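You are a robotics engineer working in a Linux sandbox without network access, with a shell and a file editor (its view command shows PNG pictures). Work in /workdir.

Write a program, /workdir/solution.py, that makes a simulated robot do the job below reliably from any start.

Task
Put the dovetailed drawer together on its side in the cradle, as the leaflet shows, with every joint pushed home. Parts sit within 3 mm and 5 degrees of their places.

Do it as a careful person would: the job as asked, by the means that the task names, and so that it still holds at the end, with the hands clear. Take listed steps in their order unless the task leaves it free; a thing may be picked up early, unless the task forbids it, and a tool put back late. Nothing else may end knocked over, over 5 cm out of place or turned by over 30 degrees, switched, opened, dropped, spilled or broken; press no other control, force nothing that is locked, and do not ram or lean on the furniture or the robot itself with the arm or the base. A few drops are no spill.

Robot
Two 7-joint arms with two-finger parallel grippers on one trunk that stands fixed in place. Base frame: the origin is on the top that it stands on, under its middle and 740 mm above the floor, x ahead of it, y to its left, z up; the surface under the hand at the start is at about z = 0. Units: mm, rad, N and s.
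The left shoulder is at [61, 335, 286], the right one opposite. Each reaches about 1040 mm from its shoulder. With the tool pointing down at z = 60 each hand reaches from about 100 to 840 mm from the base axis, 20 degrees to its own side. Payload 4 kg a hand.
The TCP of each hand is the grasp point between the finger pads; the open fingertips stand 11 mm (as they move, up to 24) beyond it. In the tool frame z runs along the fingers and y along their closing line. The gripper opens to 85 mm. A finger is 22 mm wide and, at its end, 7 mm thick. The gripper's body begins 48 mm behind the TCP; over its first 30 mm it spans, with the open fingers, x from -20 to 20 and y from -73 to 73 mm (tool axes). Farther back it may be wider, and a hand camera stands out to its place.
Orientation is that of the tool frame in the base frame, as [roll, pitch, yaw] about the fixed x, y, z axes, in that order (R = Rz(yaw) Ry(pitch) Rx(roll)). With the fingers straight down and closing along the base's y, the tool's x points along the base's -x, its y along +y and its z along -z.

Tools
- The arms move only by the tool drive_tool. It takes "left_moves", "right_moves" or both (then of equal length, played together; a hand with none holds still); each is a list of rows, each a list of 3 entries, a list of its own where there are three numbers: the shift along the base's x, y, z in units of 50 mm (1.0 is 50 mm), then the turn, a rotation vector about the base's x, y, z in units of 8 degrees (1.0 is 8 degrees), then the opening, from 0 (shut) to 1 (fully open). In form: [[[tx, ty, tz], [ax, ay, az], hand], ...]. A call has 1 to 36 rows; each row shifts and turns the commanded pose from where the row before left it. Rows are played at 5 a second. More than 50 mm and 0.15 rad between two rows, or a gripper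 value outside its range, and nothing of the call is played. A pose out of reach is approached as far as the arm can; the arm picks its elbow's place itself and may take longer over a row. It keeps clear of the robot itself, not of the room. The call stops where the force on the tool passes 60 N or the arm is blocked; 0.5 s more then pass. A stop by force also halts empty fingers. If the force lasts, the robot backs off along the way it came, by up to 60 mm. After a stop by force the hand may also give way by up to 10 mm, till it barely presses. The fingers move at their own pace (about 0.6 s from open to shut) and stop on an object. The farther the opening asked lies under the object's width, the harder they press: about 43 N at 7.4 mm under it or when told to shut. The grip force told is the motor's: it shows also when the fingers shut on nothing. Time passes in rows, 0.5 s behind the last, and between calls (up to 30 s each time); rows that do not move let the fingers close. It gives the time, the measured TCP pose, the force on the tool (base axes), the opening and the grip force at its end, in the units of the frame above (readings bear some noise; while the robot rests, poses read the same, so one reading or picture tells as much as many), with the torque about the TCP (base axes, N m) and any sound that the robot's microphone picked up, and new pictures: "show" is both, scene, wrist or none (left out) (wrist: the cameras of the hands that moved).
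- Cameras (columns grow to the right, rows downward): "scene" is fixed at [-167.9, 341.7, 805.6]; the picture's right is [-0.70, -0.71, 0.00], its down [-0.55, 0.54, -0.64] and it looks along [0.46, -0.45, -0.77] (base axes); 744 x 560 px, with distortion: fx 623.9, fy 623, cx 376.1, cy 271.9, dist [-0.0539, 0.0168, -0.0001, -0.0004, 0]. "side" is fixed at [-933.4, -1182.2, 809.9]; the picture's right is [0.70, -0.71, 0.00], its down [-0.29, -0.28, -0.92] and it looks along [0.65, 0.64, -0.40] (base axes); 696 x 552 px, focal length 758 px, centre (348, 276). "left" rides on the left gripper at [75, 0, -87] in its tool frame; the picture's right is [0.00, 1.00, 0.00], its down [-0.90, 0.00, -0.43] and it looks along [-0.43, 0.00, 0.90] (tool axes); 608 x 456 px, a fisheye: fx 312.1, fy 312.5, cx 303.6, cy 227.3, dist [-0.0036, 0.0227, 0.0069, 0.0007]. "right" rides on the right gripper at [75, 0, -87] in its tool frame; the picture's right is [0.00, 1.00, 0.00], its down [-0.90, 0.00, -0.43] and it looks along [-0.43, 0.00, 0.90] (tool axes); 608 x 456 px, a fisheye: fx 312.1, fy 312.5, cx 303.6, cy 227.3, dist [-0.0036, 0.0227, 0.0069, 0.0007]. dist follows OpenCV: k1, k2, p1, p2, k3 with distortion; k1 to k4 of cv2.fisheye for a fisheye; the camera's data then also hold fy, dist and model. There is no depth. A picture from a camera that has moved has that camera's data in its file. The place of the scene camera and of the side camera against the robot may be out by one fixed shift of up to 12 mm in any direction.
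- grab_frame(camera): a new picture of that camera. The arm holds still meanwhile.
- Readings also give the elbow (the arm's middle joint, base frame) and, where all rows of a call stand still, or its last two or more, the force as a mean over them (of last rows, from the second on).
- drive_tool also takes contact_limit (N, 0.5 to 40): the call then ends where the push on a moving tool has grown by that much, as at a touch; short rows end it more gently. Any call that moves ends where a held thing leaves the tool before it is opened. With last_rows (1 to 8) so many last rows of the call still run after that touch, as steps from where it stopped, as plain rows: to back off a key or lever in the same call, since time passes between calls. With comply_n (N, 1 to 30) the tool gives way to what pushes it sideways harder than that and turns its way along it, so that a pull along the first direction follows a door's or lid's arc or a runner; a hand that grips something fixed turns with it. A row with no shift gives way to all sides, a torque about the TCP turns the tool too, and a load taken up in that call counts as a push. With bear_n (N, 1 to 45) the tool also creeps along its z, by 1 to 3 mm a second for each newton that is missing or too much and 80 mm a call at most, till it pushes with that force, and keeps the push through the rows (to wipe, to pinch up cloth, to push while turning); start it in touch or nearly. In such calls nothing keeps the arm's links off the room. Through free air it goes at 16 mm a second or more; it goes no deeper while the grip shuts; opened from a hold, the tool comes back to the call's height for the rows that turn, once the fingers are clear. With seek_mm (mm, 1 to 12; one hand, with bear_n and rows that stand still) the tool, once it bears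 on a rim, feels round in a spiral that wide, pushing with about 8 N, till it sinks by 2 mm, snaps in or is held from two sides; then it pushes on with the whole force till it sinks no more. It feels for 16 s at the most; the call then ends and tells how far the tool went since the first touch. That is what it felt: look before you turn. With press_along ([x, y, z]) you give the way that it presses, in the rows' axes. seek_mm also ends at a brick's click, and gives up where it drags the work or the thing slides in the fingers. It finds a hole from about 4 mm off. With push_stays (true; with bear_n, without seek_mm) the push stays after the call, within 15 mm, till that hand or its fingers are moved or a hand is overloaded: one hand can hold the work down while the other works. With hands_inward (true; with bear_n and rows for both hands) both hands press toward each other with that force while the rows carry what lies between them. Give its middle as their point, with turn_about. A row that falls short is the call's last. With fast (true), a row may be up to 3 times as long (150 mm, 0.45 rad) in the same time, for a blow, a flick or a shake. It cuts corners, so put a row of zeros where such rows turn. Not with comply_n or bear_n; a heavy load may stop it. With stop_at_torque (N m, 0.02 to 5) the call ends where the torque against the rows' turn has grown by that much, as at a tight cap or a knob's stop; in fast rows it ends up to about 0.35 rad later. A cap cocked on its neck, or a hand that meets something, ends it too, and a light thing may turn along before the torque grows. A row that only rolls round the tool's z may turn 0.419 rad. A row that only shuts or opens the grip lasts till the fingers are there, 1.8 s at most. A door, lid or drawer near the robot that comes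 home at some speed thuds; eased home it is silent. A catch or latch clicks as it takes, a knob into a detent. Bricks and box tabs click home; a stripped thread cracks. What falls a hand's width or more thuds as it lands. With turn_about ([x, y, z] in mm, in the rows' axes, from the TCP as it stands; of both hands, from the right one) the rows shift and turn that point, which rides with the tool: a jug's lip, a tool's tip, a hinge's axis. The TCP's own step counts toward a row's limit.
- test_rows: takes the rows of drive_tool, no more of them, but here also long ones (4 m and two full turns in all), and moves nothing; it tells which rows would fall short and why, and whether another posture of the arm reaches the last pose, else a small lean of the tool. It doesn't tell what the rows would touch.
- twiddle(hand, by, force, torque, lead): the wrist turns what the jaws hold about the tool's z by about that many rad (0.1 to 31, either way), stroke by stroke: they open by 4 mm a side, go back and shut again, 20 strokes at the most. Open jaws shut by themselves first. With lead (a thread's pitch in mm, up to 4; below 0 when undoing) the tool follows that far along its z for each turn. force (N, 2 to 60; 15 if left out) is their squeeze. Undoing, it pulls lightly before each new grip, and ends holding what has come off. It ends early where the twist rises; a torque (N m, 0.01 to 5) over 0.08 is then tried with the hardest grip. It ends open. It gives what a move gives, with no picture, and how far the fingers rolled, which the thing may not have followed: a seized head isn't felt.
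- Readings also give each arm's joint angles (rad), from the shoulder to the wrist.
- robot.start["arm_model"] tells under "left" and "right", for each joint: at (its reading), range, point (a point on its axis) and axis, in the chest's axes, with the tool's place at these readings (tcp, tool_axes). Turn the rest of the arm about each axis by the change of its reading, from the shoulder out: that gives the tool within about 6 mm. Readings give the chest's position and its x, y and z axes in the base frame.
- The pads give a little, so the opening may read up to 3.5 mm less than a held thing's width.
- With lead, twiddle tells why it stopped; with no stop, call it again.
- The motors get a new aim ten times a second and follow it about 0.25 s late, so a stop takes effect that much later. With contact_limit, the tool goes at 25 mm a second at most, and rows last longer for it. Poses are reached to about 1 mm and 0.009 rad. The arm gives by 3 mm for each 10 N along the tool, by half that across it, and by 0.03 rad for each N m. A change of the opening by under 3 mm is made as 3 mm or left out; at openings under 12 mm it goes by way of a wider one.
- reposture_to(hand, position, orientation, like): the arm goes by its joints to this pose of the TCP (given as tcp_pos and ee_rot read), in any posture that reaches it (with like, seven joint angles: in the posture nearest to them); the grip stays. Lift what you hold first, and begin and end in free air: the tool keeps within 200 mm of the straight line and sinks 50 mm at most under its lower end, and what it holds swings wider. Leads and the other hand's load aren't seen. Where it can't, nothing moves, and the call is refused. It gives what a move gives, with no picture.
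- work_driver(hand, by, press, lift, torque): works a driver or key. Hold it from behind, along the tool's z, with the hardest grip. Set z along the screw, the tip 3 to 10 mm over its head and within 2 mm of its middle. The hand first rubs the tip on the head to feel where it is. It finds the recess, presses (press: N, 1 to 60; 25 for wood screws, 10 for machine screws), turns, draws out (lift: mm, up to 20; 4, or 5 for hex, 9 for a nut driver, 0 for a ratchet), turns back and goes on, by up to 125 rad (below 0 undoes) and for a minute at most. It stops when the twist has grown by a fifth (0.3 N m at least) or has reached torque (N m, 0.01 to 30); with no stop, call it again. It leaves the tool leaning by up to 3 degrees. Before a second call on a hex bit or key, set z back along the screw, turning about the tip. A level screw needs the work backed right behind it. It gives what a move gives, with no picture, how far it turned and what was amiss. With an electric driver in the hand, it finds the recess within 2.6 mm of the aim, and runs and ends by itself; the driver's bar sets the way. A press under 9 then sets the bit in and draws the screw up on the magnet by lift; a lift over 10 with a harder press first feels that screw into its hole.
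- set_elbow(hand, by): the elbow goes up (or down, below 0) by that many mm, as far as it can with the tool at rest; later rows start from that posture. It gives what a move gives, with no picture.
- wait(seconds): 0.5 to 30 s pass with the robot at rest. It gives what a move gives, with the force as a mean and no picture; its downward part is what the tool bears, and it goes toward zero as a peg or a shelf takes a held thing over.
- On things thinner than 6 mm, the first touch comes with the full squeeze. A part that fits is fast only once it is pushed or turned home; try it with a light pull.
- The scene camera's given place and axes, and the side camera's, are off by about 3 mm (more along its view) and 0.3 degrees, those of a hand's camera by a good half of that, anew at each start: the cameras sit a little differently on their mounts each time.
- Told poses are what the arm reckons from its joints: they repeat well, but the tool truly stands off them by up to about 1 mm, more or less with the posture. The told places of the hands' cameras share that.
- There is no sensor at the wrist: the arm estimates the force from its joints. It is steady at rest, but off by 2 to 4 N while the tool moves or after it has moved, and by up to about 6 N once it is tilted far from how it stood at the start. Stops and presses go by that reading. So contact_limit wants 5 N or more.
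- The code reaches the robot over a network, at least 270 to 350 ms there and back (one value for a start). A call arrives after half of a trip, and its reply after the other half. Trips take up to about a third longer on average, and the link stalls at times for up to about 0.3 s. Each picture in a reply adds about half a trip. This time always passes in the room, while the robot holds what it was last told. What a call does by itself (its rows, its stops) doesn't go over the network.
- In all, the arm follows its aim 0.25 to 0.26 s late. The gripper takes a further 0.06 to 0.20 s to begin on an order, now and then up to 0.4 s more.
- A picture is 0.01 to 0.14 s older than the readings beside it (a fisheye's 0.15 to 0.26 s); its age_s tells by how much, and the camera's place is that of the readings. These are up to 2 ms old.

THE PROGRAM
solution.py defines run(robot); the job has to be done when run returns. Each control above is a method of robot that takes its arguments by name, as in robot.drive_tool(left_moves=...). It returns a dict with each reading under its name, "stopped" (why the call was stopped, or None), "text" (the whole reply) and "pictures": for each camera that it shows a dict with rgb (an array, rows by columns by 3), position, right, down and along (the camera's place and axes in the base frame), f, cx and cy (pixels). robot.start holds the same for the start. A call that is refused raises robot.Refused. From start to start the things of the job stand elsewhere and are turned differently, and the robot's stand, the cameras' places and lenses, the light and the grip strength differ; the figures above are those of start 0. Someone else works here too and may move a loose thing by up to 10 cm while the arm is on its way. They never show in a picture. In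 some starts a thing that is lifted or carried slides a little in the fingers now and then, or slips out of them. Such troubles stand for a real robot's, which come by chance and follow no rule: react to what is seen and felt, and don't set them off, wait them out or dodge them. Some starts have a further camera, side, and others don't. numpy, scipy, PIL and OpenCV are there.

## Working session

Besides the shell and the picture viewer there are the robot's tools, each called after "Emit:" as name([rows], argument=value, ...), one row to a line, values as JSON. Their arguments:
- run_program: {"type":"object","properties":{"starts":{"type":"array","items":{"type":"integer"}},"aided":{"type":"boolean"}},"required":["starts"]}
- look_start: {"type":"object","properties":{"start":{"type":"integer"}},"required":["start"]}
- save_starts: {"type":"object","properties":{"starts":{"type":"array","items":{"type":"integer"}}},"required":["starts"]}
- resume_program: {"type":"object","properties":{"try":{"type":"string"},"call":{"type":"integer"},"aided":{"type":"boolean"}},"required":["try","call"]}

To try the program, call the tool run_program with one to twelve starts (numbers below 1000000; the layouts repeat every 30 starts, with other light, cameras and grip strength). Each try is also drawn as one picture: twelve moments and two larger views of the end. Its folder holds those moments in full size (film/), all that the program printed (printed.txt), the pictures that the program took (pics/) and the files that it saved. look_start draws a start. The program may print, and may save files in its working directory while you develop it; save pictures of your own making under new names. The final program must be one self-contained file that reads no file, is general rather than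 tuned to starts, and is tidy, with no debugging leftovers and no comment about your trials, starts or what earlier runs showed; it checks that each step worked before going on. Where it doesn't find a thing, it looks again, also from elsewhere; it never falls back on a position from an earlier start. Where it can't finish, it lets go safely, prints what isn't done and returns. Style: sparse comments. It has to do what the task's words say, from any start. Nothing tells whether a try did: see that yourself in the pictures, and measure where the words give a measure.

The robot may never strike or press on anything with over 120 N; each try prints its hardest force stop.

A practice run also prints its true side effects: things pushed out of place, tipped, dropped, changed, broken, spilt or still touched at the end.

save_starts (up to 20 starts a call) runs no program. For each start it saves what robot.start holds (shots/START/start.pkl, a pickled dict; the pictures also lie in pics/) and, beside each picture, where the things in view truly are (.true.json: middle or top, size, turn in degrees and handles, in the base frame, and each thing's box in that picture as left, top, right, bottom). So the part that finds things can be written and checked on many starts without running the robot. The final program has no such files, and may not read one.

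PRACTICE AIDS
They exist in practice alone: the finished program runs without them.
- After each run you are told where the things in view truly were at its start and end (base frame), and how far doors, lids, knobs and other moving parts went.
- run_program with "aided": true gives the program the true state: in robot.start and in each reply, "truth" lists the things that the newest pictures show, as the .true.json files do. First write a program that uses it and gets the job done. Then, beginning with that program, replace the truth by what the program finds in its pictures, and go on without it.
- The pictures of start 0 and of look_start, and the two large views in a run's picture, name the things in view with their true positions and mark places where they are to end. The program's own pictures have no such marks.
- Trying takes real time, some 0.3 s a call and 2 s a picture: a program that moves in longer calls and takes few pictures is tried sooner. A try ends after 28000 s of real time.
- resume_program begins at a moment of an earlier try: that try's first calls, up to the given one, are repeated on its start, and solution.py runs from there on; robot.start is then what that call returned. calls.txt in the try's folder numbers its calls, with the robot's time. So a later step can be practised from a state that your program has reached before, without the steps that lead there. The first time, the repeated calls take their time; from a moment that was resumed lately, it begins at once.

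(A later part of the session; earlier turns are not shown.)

```bash
cd /workdir && cat src/c_fit.py
```

```text
# ---------------------------------------------------------------- pictures

class View:
    """A picture from a hand's fisheye camera; points are given in the camera's frame."""

    def __init__(self, picture):
        self.rgb = np.asarray(picture["rgb"])[..., :3].astype(np.float32)
        u, _, v = np.linalg.svd(np.array([picture["right"], picture["down"], picture["along"]], float).T)
        self.told = pose(picture["position"], u @ v)
        self.focal = np.array([picture["f"], picture["fy"]])
        self.centre = np.array([picture["cx"], picture["cy"]])
        self.dist = np.asarray(picture["dist"], float)
        self.size = np.array(self.rgb.shape[1::-1])
        self.shares = None

    def stretch(self, angle):
        a2, k = angle * angle, self.dist
        return 1 + a2 * (k[0] + a2 * (k[1] + a2 * (k[2] + a2 * k[3])))

    def project(self, P):
        r = np.hypot(P[..., 0], P[..., 1]) + 1e-9
        angle = np.minimum(np.arctan2(r, P[..., 2]), 1.5)
        return P[..., :2] * (angle * self.stretch(angle) / r)[..., None] * self.focal + self.centre

    def rays(self, uv):
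        flat = (uv - self.centre) / self.focal
        angle = r = np.linalg.norm(flat, axis=-1, keepdims=True) + 1e-9
        for _ in range(6):
            angle = r / self.stretch(angle)
        return np.concatenate([flat / r * np.sin(angle), np.cos(angle)], -1)

    def shows(self, uv, margin=4):
        inside = ((uv > margin) & (uv < self.size - 1 - margin)).all(-1)
        return inside & (np.linalg.norm((uv - self.centre) / self.focal, axis=-1) < 1.12)


def sample(image, uv):
    flat = uv.reshape(-1, 2).astype(np.float32)
    padded = np.zeros((-(-len(flat) // 512) * 512 or 512, 2), np.float32)
    padded[:len(flat)] = flat
    out = cv2.remap(image, padded.reshape(-1, 512, 2), None, cv2.INTER_LINEAR, borderMode=cv2.BORDER_REPLICATE)
    return out.reshape(len(padded), -1)[:len(flat)].reshape(uv.shape[:-1] + image.shape[2:])


def visible_edges(view, shape, T, blockers=()):
    """Edge samples of a shape that the camera sees; T and the blockers' poses are in its frame."""
    P = shape.points + 0.12 * shape.outward
    keep = np.flatnonzero(view.shows(view.project(apply(T, P))))
    keep = keep[shape.entry(inv(T)[:3, 3], P[keep]) > 1]
    for solid, S in blockers:
        to_solid = inv(S)
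        keep = keep[solid.entry(to_solid[:3, 3], apply(to_solid @ T, P[keep] + 0.5 * shape.outward[keep])) > 1]
    uv = view.project(apply(T, shape.points[keep]))
    step = view.project(apply(T, shape.points[keep] + 0.5 * shape.along[keep])) - uv
    long_enough = np.linalg.norm(step, axis=1) * np.linalg.norm(apply(T, shape.points[keep]), axis=1) > 25
    normal = unit(step)[:, ::-1] * (1, -1)
    return keep[long_enough], uv[long_enough], normal[long_enough]


def crowded(uv, normal, gap=2.2):
    """Which samples have another edge running too close beside them to be told apart."""
    out = np.zeros(len(uv), bool)
    i, j = cKDTree(uv).query_pairs(4.0, output_type="ndarray").T
    across = np.abs(((uv[j] - uv[i]) * normal[i]).sum(1))
    close = (np.abs((normal[i] * normal[j]).sum(1)) > 0.9) & (across > 0.35) & (across < gap)
    out[i[close]] = out[j[close]] = True
    return out


def find_edges(view, uv, normal, reach):
    """Offset along each normal to the likeliest colour step, and how clear that step is."""
    s = np.arange(-np.ceil(2 * reach) - 2, np.ceil(2 * reach) + 2.1, 0.5)
    tangent = normal[:, ::-1] * (1, -1)
    lines = uv[:, None] + s[None, :, None] * normal[:, None]
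    colour = sum(sample(view.rgb, lines + t * tangent[:, None]) for t in (-1.2, 0, 1.2)) / 3
    slope = np.linalg.norm(ndimage.gaussian_filter1d(colour, 1.3, axis=1, order=1), axis=2) * 2
    contrast = slope / (colour.mean(2) + 45)
    peak = np.zeros(slope.shape, bool)
    peak[:, 2:-2] = ((slope[:, 1:-1] >= slope[:, :-2]) & (slope[:, 1:-1] > slope[:, 2:]))[:, 1:-1]
    clear = np.clip((contrast - 0.025) / 0.09, 0, 1)
    best = np.clip((peak * clear * (1 + np.minimum(contrast, 0.5)) * np.exp(-0.5 * (s / reach) ** 2)).argmax(1), 1, len(s) - 2)
    n = np.arange(len(uv))
    a, b, c = slope[n, best - 1], slope[n, best], slope[n, best + 1]
    offset = s[best] + 0.25 * np.clip((a - c) / np.minimum(a - 2 * b + c, -1e-6), -1, 1)
    return offset, (peak * clear)[n, best]


class Fit:
    """Moves parameters until the edges of shapes lie on the edges in the pictures.

    layout(x) lists (view, shape, pose in the camera's frame, blockers); spread is each
    parameter's prior deviation about zero.
    """

    def __init__(self, layout, spread, reaches=(5, 3.5, 2.5, 1.8, 1.2, 1.0, 1.0), start=None):
        spread = np.asarray(spread, float)
        x = np.zeros(len(spread)) if start is None else np.array(start, float)
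        delta = np.minimum(spread * 1e-2, 1e-3)
        for reach in reaches:
            self.matches = []
            for view, shape, T, blockers in layout(x):
                index, uv, normal = visible_edges(view, shape, T, blockers)
                offset, clear = find_edges(view, uv, normal, reach)
                weight = clear * np.where(crowded(uv, normal), 0.15, 1)
                # errors along one edge go together, so long edges count less for each sample
                weight /= np.sqrt(1 + np.bincount(shape.line[index], minlength=1)[shape.line[index]] / 6)
                self.matches.append((index, uv + offset[:, None] * normal, normal, weight, clear))
            weight = np.concatenate([m[3] for m in self.matches])
            r = self.residuals(layout(x))
            J = np.array([(self.residuals(layout(x + d)) - r) / d.sum() for d in np.diag(delta)]).T
            noise, step = max(0.45, 0.45 * reach), np.zeros(len(x))
            for _ in range(4):
                w = weight / noise ** 2 / (1 + ((r + J @ step) / (1.3 * noise)) ** 2) ** 2
                H = (J.T * w) @ J + np.diag(spread ** -2.0)
                step = -np.linalg.solve(H, (J.T * w) @ r + x / spread ** 2)
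            x = x + step
        self.x, self.covariance = x, np.linalg.inv(H)
        self.errors = self.residuals(layout(x))
        hit = np.concatenate([np.minimum(1, 2 * m[4]) for m in self.matches]) * np.exp(-0.5 * (self.errors / 0.9) ** 2)
        self.hits = np.split(hit, np.cumsum([len(m[0]) for m in self.matches])[:-1])
        self.count = len(hit)
        self.quality = hit.sum() / (len(hit) + 10)
        self.evidence = (hit - 0.4).sum()

    def residuals(self, placed):
        return np.concatenate([((view.project(apply(T, shape.points[index])) - target) * normal).sum(1)
                               for (view, shape, T, _), (index, target, normal, *_) in zip(placed, self.matches)])
```

```bash
cd /workdir && cat src/d_hand.py
```

```text
# ---------------------------------------------------------------- the arms

DOWN = np.diag([-1.0, 1.0, -1.0])
MOUNT = pose([75.1, 0, -87.6], turn([-0.349, -0.349, 1.5427]))
OUT_OF_REACH = "out of reach"


def spin_of(R):
    """The part of a rotation that is about the vertical."""
    x, y, z, w = Rotation.from_matrix(R).as_quat()
    return (2 * np.arctan2(z, w) + np.pi) % (2 * np.pi) - np.pi


def ball_joint(R):
    """Both sets of turns about z, y and z that make up a rotation."""
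    a, b = heading(R[:, 2]), np.arccos(np.clip(R[2, 2], -1, 1))
    c = heading((turn(-b * Y) @ turn(-a * Z) @ R)[:, 0])
    return np.array([(a, b, c), (a - np.pi * np.sign(a), -b, c - np.pi * np.sign(c))])


class Arm:
    """The arm as two ball joints and an elbow, near enough to choose postures and foresee joint moves."""

    def __init__(self, model, chest):
        points = np.array(model["point"]) + chest
        links = np.diff([points[0], *points[1::2], np.add(model["tcp"], chest)], axis=0)
        self.shoulder, self.ranges = np.r_[points[0, :2], points[1, 2]], np.array(model["range"])
        self.lengths, self.signs, self.flange = np.linalg.norm(links[1:], axis=1), np.ones(7), np.eye(3)
        self.signs[::2] = np.sign((links * model["axis"][::2]).sum(1))
        self.flange = self.tool_at(model["at"])[:3, :3].T @ np.transpose(model["tool_axes"])
        self.barred = []

    def tool_at(self, q):
        q = self.signs * q
        upper = turn(q[0] * Z) @ turn(q[1] * Y) @ turn(q[2] * Z)
        fore = upper @ turn(q[3] * Y)
        hand = fore @ turn(q[4] * Z) @ turn(q[5] * Y) @ turn(q[6] * Z)
        return pose(self.shoulder + self.lengths @ [R[:, 2] for R in (upper, fore, hand)], hand @ self.flange)

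    def joints_for(self, tool, swivel):
        a, b, c = self.lengths
        way = apply(tool, -c * Z) - self.shoulder
        d = np.linalg.norm(way)
        if not abs(a - b) < d < a + b:
            return None
        hinge = turn(swivel * way / d) @ unit(np.cross(Z, way))
        u = turn(-np.arccos((a * a + d * d - b * b) / (2 * a * d)) * hinge) @ way / d
        upper, bend = np.array([np.cross(hinge, u), hinge, u]).T, np.arccos((d * d - a * a - b * b) / (2 * a * b))
        shoulder = min(ball_joint(upper), key=lambda q: abs(q[2]))
        wrist = min(ball_joint((upper @ turn(bend * Y)).T @ tool[:3, :3] @ self.flange.T), key=lambda q: abs(q[0]))
        return self.signs * np.r_[shoulder, bend, wrist]

    def posture(self, tools):
        """The strain and the first joint angles of the best way to pass through these poses, elbow up."""
        best = np.inf, None
        # the wrist keeps in front of the mast and away from the other arm
        ahead, aside = np.min([apply(tool, -self.lengths[2] * Z)[:2] * np.sign(self.shoulder[:2]) for tool in tools], axis=0)
        cramp = max(0, 100 - ahead) / 50 + max(0, -100 - aside) / 60
        if cramp > 2 or any(close(tool, T, 50, 0.3) for tool in tools for T in self.barred):
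            return best
        for swivel in (0, 0.25, -0.25, 0.5, -0.5):
            qs = [self.joints_for(tool, swivel) for tool in tools]
            if any(q is None for q in qs):
                break
            room = np.minimum(qs - self.ranges[:, 0], self.ranges[:, 1] - qs).min(0) / (1, 1, 1, 0.25, 1, 0.4, 1)
            strain = cramp + 2 * abs(swivel) + 0.15 / max(room.min(), 1e-3)
            if room.min() > 0.2 and np.ptp(qs, axis=0).max() < 2 and strain < best[0]:
                best = strain, qs[0]
            if room.min() > 0.6:
                break
        return best


class Setback(Exception):
    """A step didn't work; lost is the part whose place is no longer known."""

    def __init__(self, why, lost=None):
        super().__init__(why)
        self.lost = lost


class Hand:
    def __init__(self, robot, name):
        self.robot, self.name = robot, name
        self.arm = Arm(robot.start["arm_model"][name], np.array(robot.start["chest position"]))
        self.mount = MOUNT
        self.load = self.grasp = self.gripped = self.hold = None
        self.read(robot.start)
        self.aim, self.opening = self.tool, min(1.0, self.width / 85)

    def read(self, reply):
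        def of(key):
            return np.array(reply[f"{self.name}_{key}"], float)
        self.tool = pose(of("tcp_pos"), Rotation.from_euler("xyz", of("ee_rot")).as_matrix())
        self.force, self.joints = of("force"), of("joint angles")
        self.width, self.squeeze = float(of("grip_width")), float(of("finger_force"))
        self.reply = reply

    def calibrate(self, view):
        """Finds how the camera sits on the hand from its sight of the open fingers."""
        pads = Shape(pad_pieces(self.width), step=1.5)
        links = Solid(hand_pieces(self.width)[2:6:2])

        def layout(x):
            T = inv(MOUNT @ twist(x))
            return [(view, pads, T, [(links, T)])]
        fit = max((Fit(layout, [1.5, 1.5, 3] + [0.002] * 3, (6, 4, 3, 2, 1.5, 1, 1), np.r_[start, 0, 0, 0])
                   for start in box((-1.5, 1.5), (-1.5, 1.5), (-4, 0, 4))), key=lambda f: f.evidence)
        if fit.quality > 0.35:
            self.mount = MOUNT @ twist(fit.x)

    @staticmethod
    def path(start, goal, pace=45.0):
        shift, spin = (goal - start)[:3, 3], turn_of(goal[:3, :3] @ start[:3, :3].T)
        n = int(max(np.linalg.norm(shift) / pace, np.linalg.norm(spin) / 0.14)) + 1
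        return [pose(start[:3, 3] + s * shift, turn(s * spin) @ start[:3, :3]) for s in np.arange(1, n + 1) / n]

    def rows(self, poses):
        # the robot keeps its aim to 0.1 mm, so only whole steps of that size are sent
        return [[((b[:3, 3].round(1) - a[:3, 3].round(1)) / 50).tolist(),
                 (turn_of(b[:3, :3] @ a[:3, :3].T) / (8 * DEG)).tolist(), float(self.opening)]
                for a, b in zip([self.aim] + poses, poses)]

    def check_load(self):
        if self.load and self.width < self.grasp.least:
            part, self.load = self.load, None
            part.pose = self.tool @ self.hold
            raise Setback(f"the {part.name} slipped out of the fingers", part)

    def play(self, poses, show=None, **options):
        """Drives through the poses; returns why the arm stopped early, or None."""
        while poses:
            now, poses = poses[:36], poses[36:]
            if show and not poses:
                options["show"] = show
            line = [self.aim] + now
            self.read(self.robot.drive_tool(**{self.name + "_moves": self.rows(now)}, **options))
            stopped = self.reply["stopped"] or (OUT_OF_REACH if OUT_OF_REACH in self.reply["text"] else None)
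            if not stopped:
                self.aim = now[-1]
            elif "row's line" in (stopped or ""):
                self.aim = min((T for leg in zip(line, line[1:]) for T in self.path(*leg, 0.3)),
                               key=lambda T: np.linalg.norm((T - self.tool)[:3, 3]))
            else:
                self.aim = self.tool
            self.check_load()
            if stopped:
                return stopped
        return None

    def move(self, goal, pace=45.0, rest=1, **options):
        return self.play(self.path(self.aim, goal, pace) + [goal] * rest, **options)

    def swing(self, goal, joints):
        """Goes to the goal by the joints, in short stages if the robot finds no way there at once."""
        if self.reposture(goal, joints):
            return True
        for q in np.linspace(self.joints, joints, int(np.abs(joints - self.joints).max() / 0.7) + 3)[1:-1]:
            self.reposture(self.arm.tool_at(q), q)
        return self.reposture(goal, joints)

    def reposture(self, goal, joints):
        try:
            self.read(self.robot.reposture_to(hand=self.name, position=goal[:3, 3].round(1).tolist(), like=joints.tolist(),
                                              orientation=Rotation.from_matrix(goal[:3, :3]).as_euler("xyz").tolist()))
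        except self.robot.Refused as why:
            note("REFUSED", str(why))
            return False
        self.aim = self.tool if self.reply["stopped"] else goal
        self.check_load()
        if self.reply["stopped"]:
            raise Setback(f"the {self.name} hand was stopped on its way: {self.reply['stopped']}")
        return True

    def land(self, goal, probes, slack, rng):
        """Comes down on the goal anew until the probes (tool frame) miss their marks by less than the slack."""
        for again in range(30):
            away = pose(goal[:3, 3] + rng.uniform((-8, -2, 5), (-4, 2, 7)), turn(rng.uniform(-0.016, 0.016, 3)) @ goal[:3, :3])
            if self.play([away, shifted(goal, 3 * Z), goal, goal], contact_limit=10):
                break
            off = twist_of(inv(self.aim) @ self.tool)
            self.aim = self.aim @ twist(off * (0.8 if np.linalg.norm(off * (1, 1, 1, 100, 100, 100)) > 1.5 else 0.15))
            miss = np.abs(apply(self.tool, probes) - apply(goal, probes))
            if (miss[:, :2] < np.multiply(slack, 1 + again / 15)).all():
                break
        note("land", tries=again + 1)

    def grip(self, width):
        self.opening = min(1.0, width / 85)
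        return self.play([self.aim] * 4)

    def view(self):
        """A picture from where the hand rests, with the camera's place and the hand as it stands in the way."""
        pictures = self.reply.get("pictures") or {}
        if self.name not in pictures:
            pictures = self.robot.grab_frame(camera=self.name)["pictures"]
        view = View(pictures[self.name])
        view.tool, view.mount, view.gripped = self.tool, self.mount, self.gripped
        view.from_base = inv(self.tool @ self.mount)
        view.hand = (Solid(hand_pieces(self.width)), inv(self.mount))
        return view
```

```bash
cd /workdir && cat src/e_find.py src/f_plan.py
```

```text
# ---------------------------------------------------------------- finding things

# Colours against the grey top, as rows of log brightness, log red/green and log green/blue.
COLOURS = {
    "grey": [(-3.0, 0.02, 0.0), (-0.3, 0.0, -0.01), (0.15, -0.01, -0.02)],
    "white": [(0.3, -0.04, -0.07), (0.6, -0.05, -0.1)],
    "maple": [(-1.1, 0.21, 0.35), (-0.4, 0.15, 0.3), (0.0, 0.1, 0.23), (0.3, 0.03, 0.12), (0.5, 0.0, 0.04)],
    "beech": [(-1.7, 0.36, 0.5), (-0.8, 0.3, 0.42), (-0.3, 0.23, 0.3), (0.0, 0.17, 0.21), (0.25, 0.12, 0.14)],
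    "walnut": [(-2.2, 0.45, 0.36), (-1.1, 0.31, 0.22), (-0.6, 0.22, 0.13), (-0.25, 0.15, 0.04)],
    "cherry": [(-1.7, 0.59, 0.44), (-1.0, 0.55, 0.41), (-0.4, 0.41, 0.28), (0.15, 0.24, 0.15)],
}
WOOD = ("maple", "beech", "walnut", "cherry")
KNOB = (0, 20, 0), np.array([5, 3.1, 5]), ("maple", "beech")
SURE, GOOD, FAIR = 0.76, 0.62, 0.48
REACH = np.array([(40, -640), (560, 440)], float)
HALF_TURNS = [pose(R=np.diag(d)) for d in ((1, 1, 1), (1, -1, -1), (-1, 1, -1), (-1, -1, 1))]
COMPASS = np.arange(24) * 15 * DEG
ATTITUDES = np.array([np.eye(3), turn(90 * DEG * X), turn(90 * DEG * Y)])


def outline_mask(view, solid, T):
    """Half-size mask of where a solid at T (camera frame) stands in the picture."""
    mask = np.zeros(view.size[::-1] // 2, np.uint8)
    for corners, hull in zip(solid.pieces, solid.hulls):
        P = apply(T, np.vstack([corners, corners[hull.simplices].mean(1)]))
        if P[:, 2].min() > 5:
            cv2.fillConvexPoly(mask, cv2.convexHull(np.round(view.project(P) / 2).astype(np.int32)), 1)
    return cv2.dilate(mask, np.ones((3, 3), np.uint8)) > 0


def colour_shares(view):
    """Half-size maps of how likely each pixel is of each colour; all zero where the hand hides the view."""
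    if view.shares is None:
        rgb = cv2.resize(view.rgb, None, fx=0.5, fy=0.5, interpolation=cv2.INTER_AREA)
        logs = np.log(rgb + 3)
        colour = np.dstack([logs[..., 1], logs[..., 0] - logs[..., 1], logs[..., 1] - logs[..., 2]])
        uv = np.dstack(np.meshgrid(*[2 * np.arange(n) + 0.5 for n in view.size // 2]))
        seen = view.shows(uv, 0) & ~outline_mask(view, *view.hand)
        camera = inv(view.from_base)
        rays = view.rays(uv) @ camera[:3, :3].T
        ground = camera[:2, 3] - rays[..., :2] * camera[2, 3] / np.minimum(rays[..., 2:], -0.01)
        on_top = seen & ((ground > REACH[0]) & (ground < REACH[1] - 100)).all(-1)
        pixels = colour[on_top if on_top.sum() > 3000 else seen]
        top = np.array([5.0, 0.04, 0.1])
        for width in (0.14, 0.1, 0.06, 0.06):
            apart = np.linalg.norm((pixels - top) * (0.15, 1, 0.7), axis=1)
            top = np.median(pixels[apart <= max(width, np.quantile(apart, 0.05))], axis=0)
        light, red, yellow = np.moveaxis(colour - top, 2, 0)
        likely = {}
        for name, rows in COLOURS.items():
            at, reds, yellows = np.array(rows).T
            wide = (1 if name in WOOD else 0.7) * (1 + 0.5 * np.maximum(0, -light))
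            far = (((red - np.interp(light, at, reds)) / 0.035) ** 2 + ((yellow - np.interp(light, at, yellows)) / 0.055) ** 2) \
                / wide ** 2 + ((light - np.clip(light, at[0], at[-1])) / 0.15) ** 2
            likely[name] = (1 + far / 8) ** -5
        total = sum(likely.values()) + 1e-9
        # burnt-out pixels have lost most of their hue: they are pale wood or paper
        burnt = np.clip((rgb[..., 1] - 238) / 10, 0, 1)
        pale = np.interp(rgb[..., 1] - rgb[..., 2], (0, 25), (0.55, 1))
        view.shares = {name: (seen * ((1 - burnt) * p / total + burnt * {"maple": pale, "white": 1 - pale}.get(name, 0))).astype(np.float32)
                       for name, p in likely.items()}
    return view.shares


def skin(centre, half, step):
    """Points on a box's faces, with normals as long as the area that each stands for."""
    points, normals = [], []
    counts = np.ceil(2 * np.asarray(half) / step).astype(int)
    for axis, sign in itertools.product(range(3), (1, -1)):
        lines = [h * ((2 * np.arange(n) + 1) / n - 1) for h, n in zip(half, counts)]
        lines[axis] = [sign * half[axis]]
        P = box(*lines)
        points.append(P + centre)
        normals.append(np.tile(sign * np.eye(3)[axis] * 4 * np.prod(half) / half[axis] / len(P), (len(P), 1)))
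    return np.vstack(points), np.vstack(normals)


class Thing:
    """paint lists boxes (centre, half sizes, colours) that make up its coarse look; alike are
    the half turns that leave it unchanged, unlike those that only its details tell apart."""

    def __init__(self, name, shape, paint, alike=(0,), unlike=(0,), home=None, entry=0):
        self.name, self.shape, self.paint, self.home, self.entry = name, shape, paint, home, entry
        self.alike, self.unlike = [HALF_TURNS[i] for i in alike], [HALF_TURNS[i] for i in unlike]
        self.half = np.array(paint[0][1], float)
        self.bounds = np.vstack([box(*np.c_[np.subtract(c, h), np.add(c, h)]) for c, h, _ in paint])
        self.body = Solid(np.split(self.bounds, len(paint)))
        self.core = skin(paint[0][0], np.maximum(0.1, self.half - 4), 8)[0]
        self.colours = {c for _, _, colours in paint for c in colours}
        self.loose, self.pose, self.fitted, self.leans = home is not None, None, False, False


class Search:
    """Looks for the poses at which a thing's coarse look covers the most pixels of its colour."""

    def __init__(self, thing, views, known):
        self.thing, self.views, self.rng = thing, views, np.random.default_rng(0)
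        self.maps = []
        for view in views:
            shares = colour_shares(view)
            claims = [(other.colours, outline_mask(view, other.body, view.from_base @ other.pose)) for other in known]
            covered = sum((mask for _, mask in claims), np.zeros(shares["grey"].shape)) > 0
            maps = []
            for _, _, colours in thing.paint:
                worth = 0
                for colour, share in shares.items():
                    claimed = sum((mask for own, mask in claims if colour in own), np.zeros(share.shape)) > 0
                    gain = np.where(claimed, 0.15, 1) * colours[colour] if colour in colours else \
                        np.where(covered, 0.1, 1) * (-1 if colour == "grey" else -0.3)
                    worth = worth + gain * share
                maps.append(np.pad(worth.astype(np.float32), 1))
            self.maps.append(maps)

    def worth(self, k, patch, P):
        uv = np.clip((self.views[k].project(P) + 0.5) / 2 + 1, 0, self.views[k].size // 2 + 1).astype(int)
        return self.maps[k][patch][uv[..., 1], uv[..., 0]]

    def score(self, p, R, step):
        total = np.zeros(len(p))
        for patch, (centre, half, _) in enumerate(self.thing.paint):
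            points, normals = (a.astype(np.float32) for a in skin(centre, half, step))
            for k, view in enumerate(self.views):
                at = apply(view.from_base, p).astype(np.float32)
                near = np.flatnonzero(view.shows(view.project(at), -80))
                turned = (view.from_base[:3, :3] @ R[near]).astype(np.float32).transpose(0, 2, 1)
                P = points @ turned + at[near, None]
                area = np.maximum(0, -((normals @ turned) * P).sum(2)) / (P * P).sum(2) ** 1.5
                total[near] += (area * self.worth(k, patch, P)).sum(1) * view.focal.prod()
        return total

    def settle(self, p, R, rise):
        low = (R[:, 2] @ self.thing.bounds.T).min(1)
        p[:, :2] = np.clip(p[:, :2], *REACH)
        p[:, 2] = np.clip(p[:, 2], -low, rise - low)
        return p, R

    def scatter(self, count, attitudes, rise):
        R = attitudes[self.rng.integers(len(attitudes), size=12 * count)]
        p, R = self.settle(np.c_[self.rng.uniform(*REACH, (len(R), 2)), np.zeros(len(R))], R, 0)
        p[:, 2] += np.maximum(0, self.rng.uniform(-rise, rise, len(p))) * (rise > 40)
        worths = np.array([self.worth(k, 0, apply(view.from_base, p)) for k, view in enumerate(self.views)])
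        chance = np.maximum(0, worths.sum(0) / ((worths != 0).sum(0) + 0.5)) ** 2 + 1e-4
        pick = self.rng.choice(len(p), count, p=chance / chance.sum())
        return p[pick], Rotation.from_rotvec(np.outer(self.rng.uniform(0, 2 * np.pi, count), Z)).as_matrix() @ R[pick]

    def distinct(self, p, R, scores, count):
        ends = np.hstack([p, (np.abs(R) * self.thing.half).reshape(-1, 9)])
        chosen, left = [], np.argsort(-scores)
        while len(left) and len(chosen) < count:
            chosen.append(left[0])
            left = left[np.linalg.norm(ends[left] - ends[left[0]], axis=1) > 22]
        return p[chosen], R[chosen], scores[chosen]

    def best(self, attitudes, lean, rise, count=3, brood=14):
        size = self.thing.half.max()
        p, R = self.scatter(4000, attitudes, rise)
        scores = self.score(p, R, size / 2)
        for keep, spread, step in ((30, 12, size / 3), (12, 6, size / 5), (6, 3, size / 9), (count + 1, 1.5, size / 12)):
            p, R, _ = self.distinct(p, R, scores, keep)
            scores = self.score(p, R, step)
            for _ in range(8):
                shape = (len(p) * brood, 6)
                noise = self.rng.normal(size=shape) * self.rng.choice([0, 0, 0.5, 1.2, 3], shape) * spread
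                Q = R.repeat(brood, 0)
                turns = Rotation.from_rotvec(noise[:, 3:] * (lean, lean, 1) / (size + 20)).as_matrix()
                q, Q = self.settle(p.repeat(brood, 0) + (Q @ noise[:, :3, None])[..., 0], turns @ Q, rise)
                tried = self.score(q, Q, step).reshape(-1, brood)
                better = np.flatnonzero(tried.max(1) > scores)
                pick = brood * better + tried.argmax(1)[better]
                p[better], R[better], scores[better] = q[pick], Q[pick], tried.max(1)[better]
        p, R, scores = self.distinct(p, R, scores, count)
        return [pose(a, b) for a, b, s in zip(p, R, scores) if s > max(0, 0.3 * scores[0])]


def supported(thing, T, known, shift, tilt):
    """The pose and its spread, given that a board on its edge has that edge level, on the top or in a slot."""
    if not thing.loose:
        return T, [shift, shift, 1, 0.003, 0.003, tilt]
    spread = [shift] * 3 + [tilt] * 3
    thin, *others = np.argsort(thing.half)
    edge, post = sorted(others, key=lambda axis: abs(T[2, axis]))
    if abs(T[2, edge]) < 0.07 and abs(T[2, post]) > 0.9:
        normal = np.cross(T[:3, edge], T[:3, post])
        T, spread[3 + thin] = pose(T[:3, 3], turn(-np.arctan(T[2, edge] / T[2, post]) * normal) @ T[:3, :3]), 0.003
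        slotted = thing.shape is PANEL or any(k.shape is BLOCK and (np.abs(apply(inv(k.pose), T[:3, 3])) < k.half)[:2].all()
                                              for k in known)
        gap = apply(T, thing.shape.corners)[:, 2].min() - SLOT_FLOOR * slotted
        if abs(gap) < 6:
            T, spread[post] = shifted(T, -gap * Z), 0.3
    return T, spread


def fit_pose(thing, T, views, known, spread, pivot=np.eye(4), start=np.zeros(6)):
    """Fits a thing's edges near the pose T; the fit also gets the pose, and how much of it has the thing's colour."""
    def placed(x):
        return T @ pivot @ twist(x) @ inv(pivot)

    def layout(x):
        at, slack = placed(x), np.r_[0, 0, x[6:]].reshape(-1, 2)
        return [(view, thing.shape, pose([*off, 0]) @ view.from_base @ at, hidden)
                for view, hidden, off in zip(views, blockers, slack)]

    blockers = [[view.hand] + [(k.body, view.from_base @ k.pose) for k in known] for view in views]
    slack = np.full(2 * len(views) - 2, 0.8)
    fit = Fit(layout, np.r_[spread, slack], (5, 3.5, 2.5, 1.8, 1.2, 1.0), np.r_[start, 0 * slack])
    fit.pose = placed(fit.x)
    sights = [(view, S, hidden) for view, _, S, hidden in layout(fit.x)]
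    right, seen = colour_match(*thing.paint[0][:2], thing.colours, sights)
    fit.colour = right / (seen + 1)
    if thing.shape is FRONT:
        right, seen = colour_match(*KNOB, [(view, S, hidden + [(thing.body, S)]) for view, S, hidden in sights])
        fit.evidence += 0.25 * (2 * right - seen)
    points = apply(fit.pose, thing.core)
    buried = np.min([points[:, 2]] + [k.shape.gaps(apply(inv(k.pose), points)) for k in known], axis=0) < -1.5
    fit.merit = fit.quality * min(1, fit.colour / (0.7 if thing.loose else 0.5)) * max(0, 1 - 1.5 * buried.mean())
    fit.layout = layout
    return fit


def refine(thing, T, views, known, shift=5.0, tilt=0.1):
    T, spread = supported(thing, T, known, shift, tilt)
    return fit_pose(thing, T, views, known, spread)


def colour_match(centre, half, colours, sights):
    """How much of a box's skin is seen in its colours, and how much is seen at all."""
    points, normals = skin(centre, half, 6)
    right = seen = 0
    for view, T, blockers in sights:
        P = apply(T, points)
        facing = -(normals @ T[:3, :3].T * unit(P)).sum(1)
        keep = (facing > 0) & view.shows(view.project(P))
        for solid, S in blockers:
            keep &= solid.entry(inv(S)[:3, 3], apply(inv(S), P)) > 1
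        u, v = (view.project(P[keep]) / 2).astype(int).T
        shares = colour_shares(view)
        right += sum(shares[colour][v, u] for colour in colours) @ facing[keep]
        seen += sum(share[v, u] for share in shares.values()) @ facing[keep]
    return right, seen


def best_views(T, views, count):
    def cost(view):
        P = apply(view.from_base, T[:3, 3])
        solid, S = view.hand
        hidden = not view.shows(view.project(P), 15) or solid.entry(inv(S)[:3, 3], apply(inv(S), P[None]))[0] < 1
        return np.linalg.norm(P) + 1000 * hidden
    return sorted(views, key=cost)[:count]


def rests(thing, T):
    """Whether a thing stays at this pose on the bare top."""
    corners = apply(T, thing.shape.corners)
    feet = corners[corners[:, 2] < 4, :2] - T[:2, 3]
    return (feet @ [np.cos(COMPASS), np.sin(COMPASS)]).max(0, initial=-9).min() > -2


def polish(thing, fit, views, known, hops, flips=True):
    """Tries the other ways round in all views, and starts the fit again from poses nearby while it is poor."""
    rng, near = np.random.default_rng(0), best_views(fit.pose, views, 4)
    for hop in range(hops + 1):
        if flips and thing.unlike[1:] and (hop in (0, hops) or fit.merit > SURE):
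            ways = [refine(thing, fit.pose @ flip, views, known) for flip in thing.unlike]
            best = max(ways, key=lambda f: f.evidence + 12 * (f.pose[2, 2] > 0.9) + 60 * rests(thing, f.pose))
            fit = fit if best is ways[0] else refine(thing, best.pose, near, known)
        if fit.merit > SURE or hop == hops:
            return fit
        nudge = rng.normal(size=6) * rng.choice([0, 1], 6) * (7, 7, 7, 0.08, 0.08, 0.08)
        fit = max(fit, refine(thing, fit.pose @ twist(nudge * (1 if thing.loose else np.array([1, 1, 0, 0, 0, 1]))), near, known),
                  key=lambda f: f.merit)


def locate(thing, views, known, guess=None):
    """The best fit of a thing: under the pose that it fell from, else as it usually stands, else lying in any way."""
    search, best = Search(thing, views, known), None
    stances = [(ATTITUDES[:1], 0, 10), (ATTITUDES, 0, 10), (ATTITUDES, 1, 32), (ATTITUDES, 1, 70), (ATTITUDES, 1, 150)]
    rounds = (search.best(*stance) for stance in (stances if thing.loose else [(ATTITUDES[:1], 0, 0)] * 3))
    if guess is not None:
        rounds = itertools.chain([[shifted(guess, -drop * Z) for drop in range(0, 40, 5)]], rounds)
    for poses in rounds:
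        fits = [refine(thing, T, best_views(T, views, 4), known) for T in poses]
        for fit in sorted(fits, key=lambda f: -f.merit)[:2]:
            if fit.merit > 0.15:
                fit = polish(thing, fit, views, known, 8)
                best = fit if best is None or fit.merit > best.merit else best
                if best.merit > GOOD:
                    return best
    return best


def make_things():
    """Everything to be found, large things first; homes are in the lower side's frame."""
    board = (HALF_WIDTH, BOARD / 2, INNER_HEIGHT / 2 + 8)
    middle, end, every, o = BOARD / 2 + INNER_HEIGHT / 2, HALF_LENGTH - BOARD / 2 + 0.5, (0, 1, 2, 3), (0, 0, 0)
    maple, beech, pale = {"maple": 1, "beech": 0.2}, {"beech": 1}, {"maple": 1, "beech": 1}
    plate = [((0, y, -10), (47, 8, 4), {"walnut": 3, "cherry": 2}) for y in (-116, 116)]
    things = [
        Thing("cradle", CRADLE, [((0, 0, -5), (44, 108, 7), pale), ((0, 0, 4), (27, 85, 2), maple)] + plate, unlike=(0, 3)),
        Thing("slotted block", BLOCK, [(o, (100, 37.5, 15), beech)]),
        Thing("bottom", PANEL, [(o, (2, 85, 51), pale)], alike=every, home=pose([19, 0, middle - 0.3]), entry=112),
        Thing("panel block", PANEL_BLOCK, [(o, (27.5, 60, 15), beech)]),
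        *[Thing(name + " divider", DIVIDER, [(o, (22, 4, 52), {"cherry": 1})], alike=every,
                home=pose([-6.6, y, middle - 0.6]), entry=GROOVE_DEPTH) for name, y in (("first", HOUSING), ("second", -HOUSING))],
        Thing("upper side", UPPER, [(o, (HALF_WIDTH, HALF_LENGTH - 2, BOARD / 2), maple)], unlike=every,
              home=pose([0, 0, 2 * middle]), entry=PIN_LENGTH),
        Thing("back", BACK, [(o, board, maple)], unlike=every, home=pose([0, -end, middle]), entry=PIN_LENGTH),
        Thing("front", FRONT, [(o, board, {"walnut": 1})], unlike=every, home=pose([0, end, middle]), entry=PIN_LENGTH),
        Thing("board rest", REST, [((0, 0, -3.5), (58, 7, 3.5), beech)] + [((x, 0, 0), (7, 34, 7), beech) for x in (-65, 65)])]
    return {thing.name: thing for thing in things}


# ---------------------------------------------------------------- choosing grasps

def column(x, y, radius, top):
    return prism([(x + radius * np.cos(t), y + radius * np.sin(t)) for t in np.arange(10) * np.pi / 5], (0, top))


STAND = Shape([box((-60, 72), (-45, 45), (0, 105)), column(0, 0, 26, 450),
               column(61, 335, 55, 340), column(61, -335, 55, 340)], step=8)
HEADROOM, TALL = 31, 280


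@functools.lru_cache(maxsize=None)
def hand_solid(width):
    return Solid(hand_pieces(width) + WRIST_PIECES)


class Grasp:
    """A way to hold a part: hold is its pose in the tool's frame, span its thickness between the pads;
    a part that is taken askew may roll to a narrower one."""

    def __init__(self, hold, span, narrowest, cost):
        self.hold, self.span, self.least, self.cost = hold, span, narrowest - 3.6, cost
        self.opening = int(min(85, span + 22))


def grasps(part, T):
    """The ways to hold a part that lies at T, with the tool coming from above."""
    R, corners = T[:3, :3], apply(T, part.shape.corners if part.shape is not FRONT else BACK.corners)
    thin, wide, long = R.T[np.argsort(part.half)]
    frames = [(thin, long, 0), (thin, wide, 0), (wide, long, 0)]
    if abs(long[2]) < 0.6 and min(abs(thin[2]), abs(wide[2])) > 0.2:
        frames.append((unit(np.cross(long, Z)), long, 3))
    for closing, along, skew in frames + [(wide, thin, 0)]:
        down = np.cross(closing, along)
        down *= -np.sign(down[2])
        span, length, depth = (np.ptp(corners @ axis) for axis in (closing, along, down))
        if span > 70 or down[2] > -0.5:
            continue
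        across = (corners @ closing).max() - span / 2 - T[:3, 3] @ closing
        top = (corners @ down).min() - T[:3, 3] @ down
        pad = pad_pieces(span)[0] * (1, 0, 1)
        room = max(0, length / 2 - 14)
        bites = [depth - 2] if skew else [min(33, depth - 1.5)]
        if part.shape is UPPER and depth < 20:
            bites += [depth + 4, depth + 10]
        offsets = np.linspace(-room, room, 7) if room > 20 and not skew else [0]
        for tilt, side, offset, bite in itertools.product(np.arange(-60, 61, 15) * DEG, (1, -1), offsets, bites):
            z = turn(tilt * closing) @ down
            axes = np.array([np.cross(side * closing, z), side * closing, z]).T
            if z[2] < -0.45 and not (skew and abs(tilt) > 0.3):
                tip = (pad @ axes.T @ down).max()
                tool = pose(T[:3, 3] + across * closing + offset * along + (top + bite - tip) * down, axes)
                tool[2, 3] += np.clip(1.5 - apply(tool, np.vstack(pad_pieces(span)))[:, 2].min(), 0, 2.5)
                cost = skew + 3 * (span > 20) + max(0, 22 - bite) * (0.1 + 0.15 * abs(tilt))
                yield Grasp(inv(tool) @ T, span, 2 * part.half.min() if skew else span, cost)


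class Planner:
    """Rates tool poses by how well they keep off the things around."""

    def __init__(self, part, things, doubt):
        self.leeway = 85 + 20 * doubt
        self.solids = [(STAND, np.eye(4))] + [(t.shape, t.pose) for t in things]
        self.points = np.vstack([apply(T, shape.points[::2]) for shape, T in self.solids])
        outline = ConvexHull(np.vstack([self.points[:, :2], apply(part.pose, part.bounds)[:, :2]])).equations
        self.far_side = outline[outline[:, 0] > 0.5]

    def cost(self, tool, *widths):
        """Infinite where the hand, at one of these openings, would touch something on its last way in."""
        if tool[2, 2] > -0.45 or widths[1:] and self.cost(tool, *widths[1:]) == np.inf:
            return np.inf
        hand = hand_solid(int(widths[0]))
        corners = apply(tool, hand.corners)
        if corners[:, 2].min() < 0.8:
            return np.inf
        P = apply(inv(tool), self.points)
        P = P[(np.abs(P[:, :2]) < 110).all(1) & (P[:, 2] < 45)]
        gap = min(hand.gaps(np.vstack([P, P + 25 * Z])).min(initial=30), *[
            shape.gaps(apply(inv(T), corners)).min() for shape, T in self.solids if len(shape.pieces) < 8])
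        # what stands beyond the things that were found is unknown, and may be tall
        outside = (corners[corners[:, 2] < TALL, :2] @ self.far_side[:, :2].T + self.far_side[:, 2]).max(initial=0)
        lean = np.arccos(min(1, -tool[2, 2]))
        return np.inf if gap < 1.5 or outside > self.leeway else 4 / gap + max(0, outside - 50) / 20 + 2 * lean ** 2 + 0.3 * (1 + tool[0, 0])


def fits_in_hand(part, grasp):
    P = apply(grasp.hold, np.vstack([part.shape.points[::3], part.shape.corners]))
    return hand_solid(int(grasp.span) + 12).gaps(P).min() > 1.5 and \
        hand_solid(grasp.opening).gaps(np.vstack([P, P + 12 * Z, P + 24 * Z])).min() > 1.5


def suits_fitting(part, grasp):
    """Parts go in held from above, and those that stand on edge by their faces."""
    return abs(grasp.hold[2, 2]) > 0.85 and (grasp.span < 20 or part.shape is UPPER)


class Floor:
    """Knows how far each place on the top is from anything that stands there."""

    def __init__(self, views, things):
        self.origin, self.step = np.array([70.0, -520.0]), 8
        cells = np.dstack(np.meshgrid(np.arange(55), np.arange(110), [0], indexing="ij")) * float(self.step) + (*self.origin, 0)
        bare = np.zeros(cells.shape[:2], bool)
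        for view in views:
            uv = view.project(apply(view.from_base, cells))
            bare |= view.shows(uv) & (sample(colour_shares(view)["grey"], uv / 2) > 0.6)
        for solid, T in [(STAND, np.eye(4))] + [(t.body, t.pose) for t in things]:
            for piece in solid.pieces:
                edges = ConvexHull(apply(T, piece)[:, :2]).equations
                bare &= (cells[..., :2] @ edges[:, :2].T + edges[:, 2]).max(-1) > 0
        self.room = self.step * ndimage.distance_transform_edt(np.pad(bare, 1))[1:-1, 1:-1]
        self.spots = cells[::3, ::3].reshape(-1, 3)

    def places(self, part, R, count=4):
        """The roomiest places for a part that is turned by R, each with a cost."""
        corners = part.shape.corners @ R.T
        outline = skin((0, 0, 0), part.half, 25)[0] @ R.T
        cells = ((self.spots[:, None] + outline)[..., :2] - self.origin) / self.step
        room = ndimage.map_coordinates(self.room, np.moveaxis(cells, 2, 0), order=1).min(1)
        costs = 60 / np.clip(room, 1, 70) + np.linalg.norm((self.spots[:, :2] - (290, 0)) * (2, 1), axis=1) / 300
        # a board's faces are best seen when they look to the sides
        costs, chosen = costs + abs(R[0, 1]), []
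        for k in np.argsort(costs):
            if room[k] > 14 and len(chosen) < count and all(np.linalg.norm(self.spots[k] - self.spots[j]) > 70 for j in chosen):
                chosen.append(k)
        return [(costs[k], pose(self.spots[k] - corners[:, 2].min() * Z, R)) for k in chosen]
```

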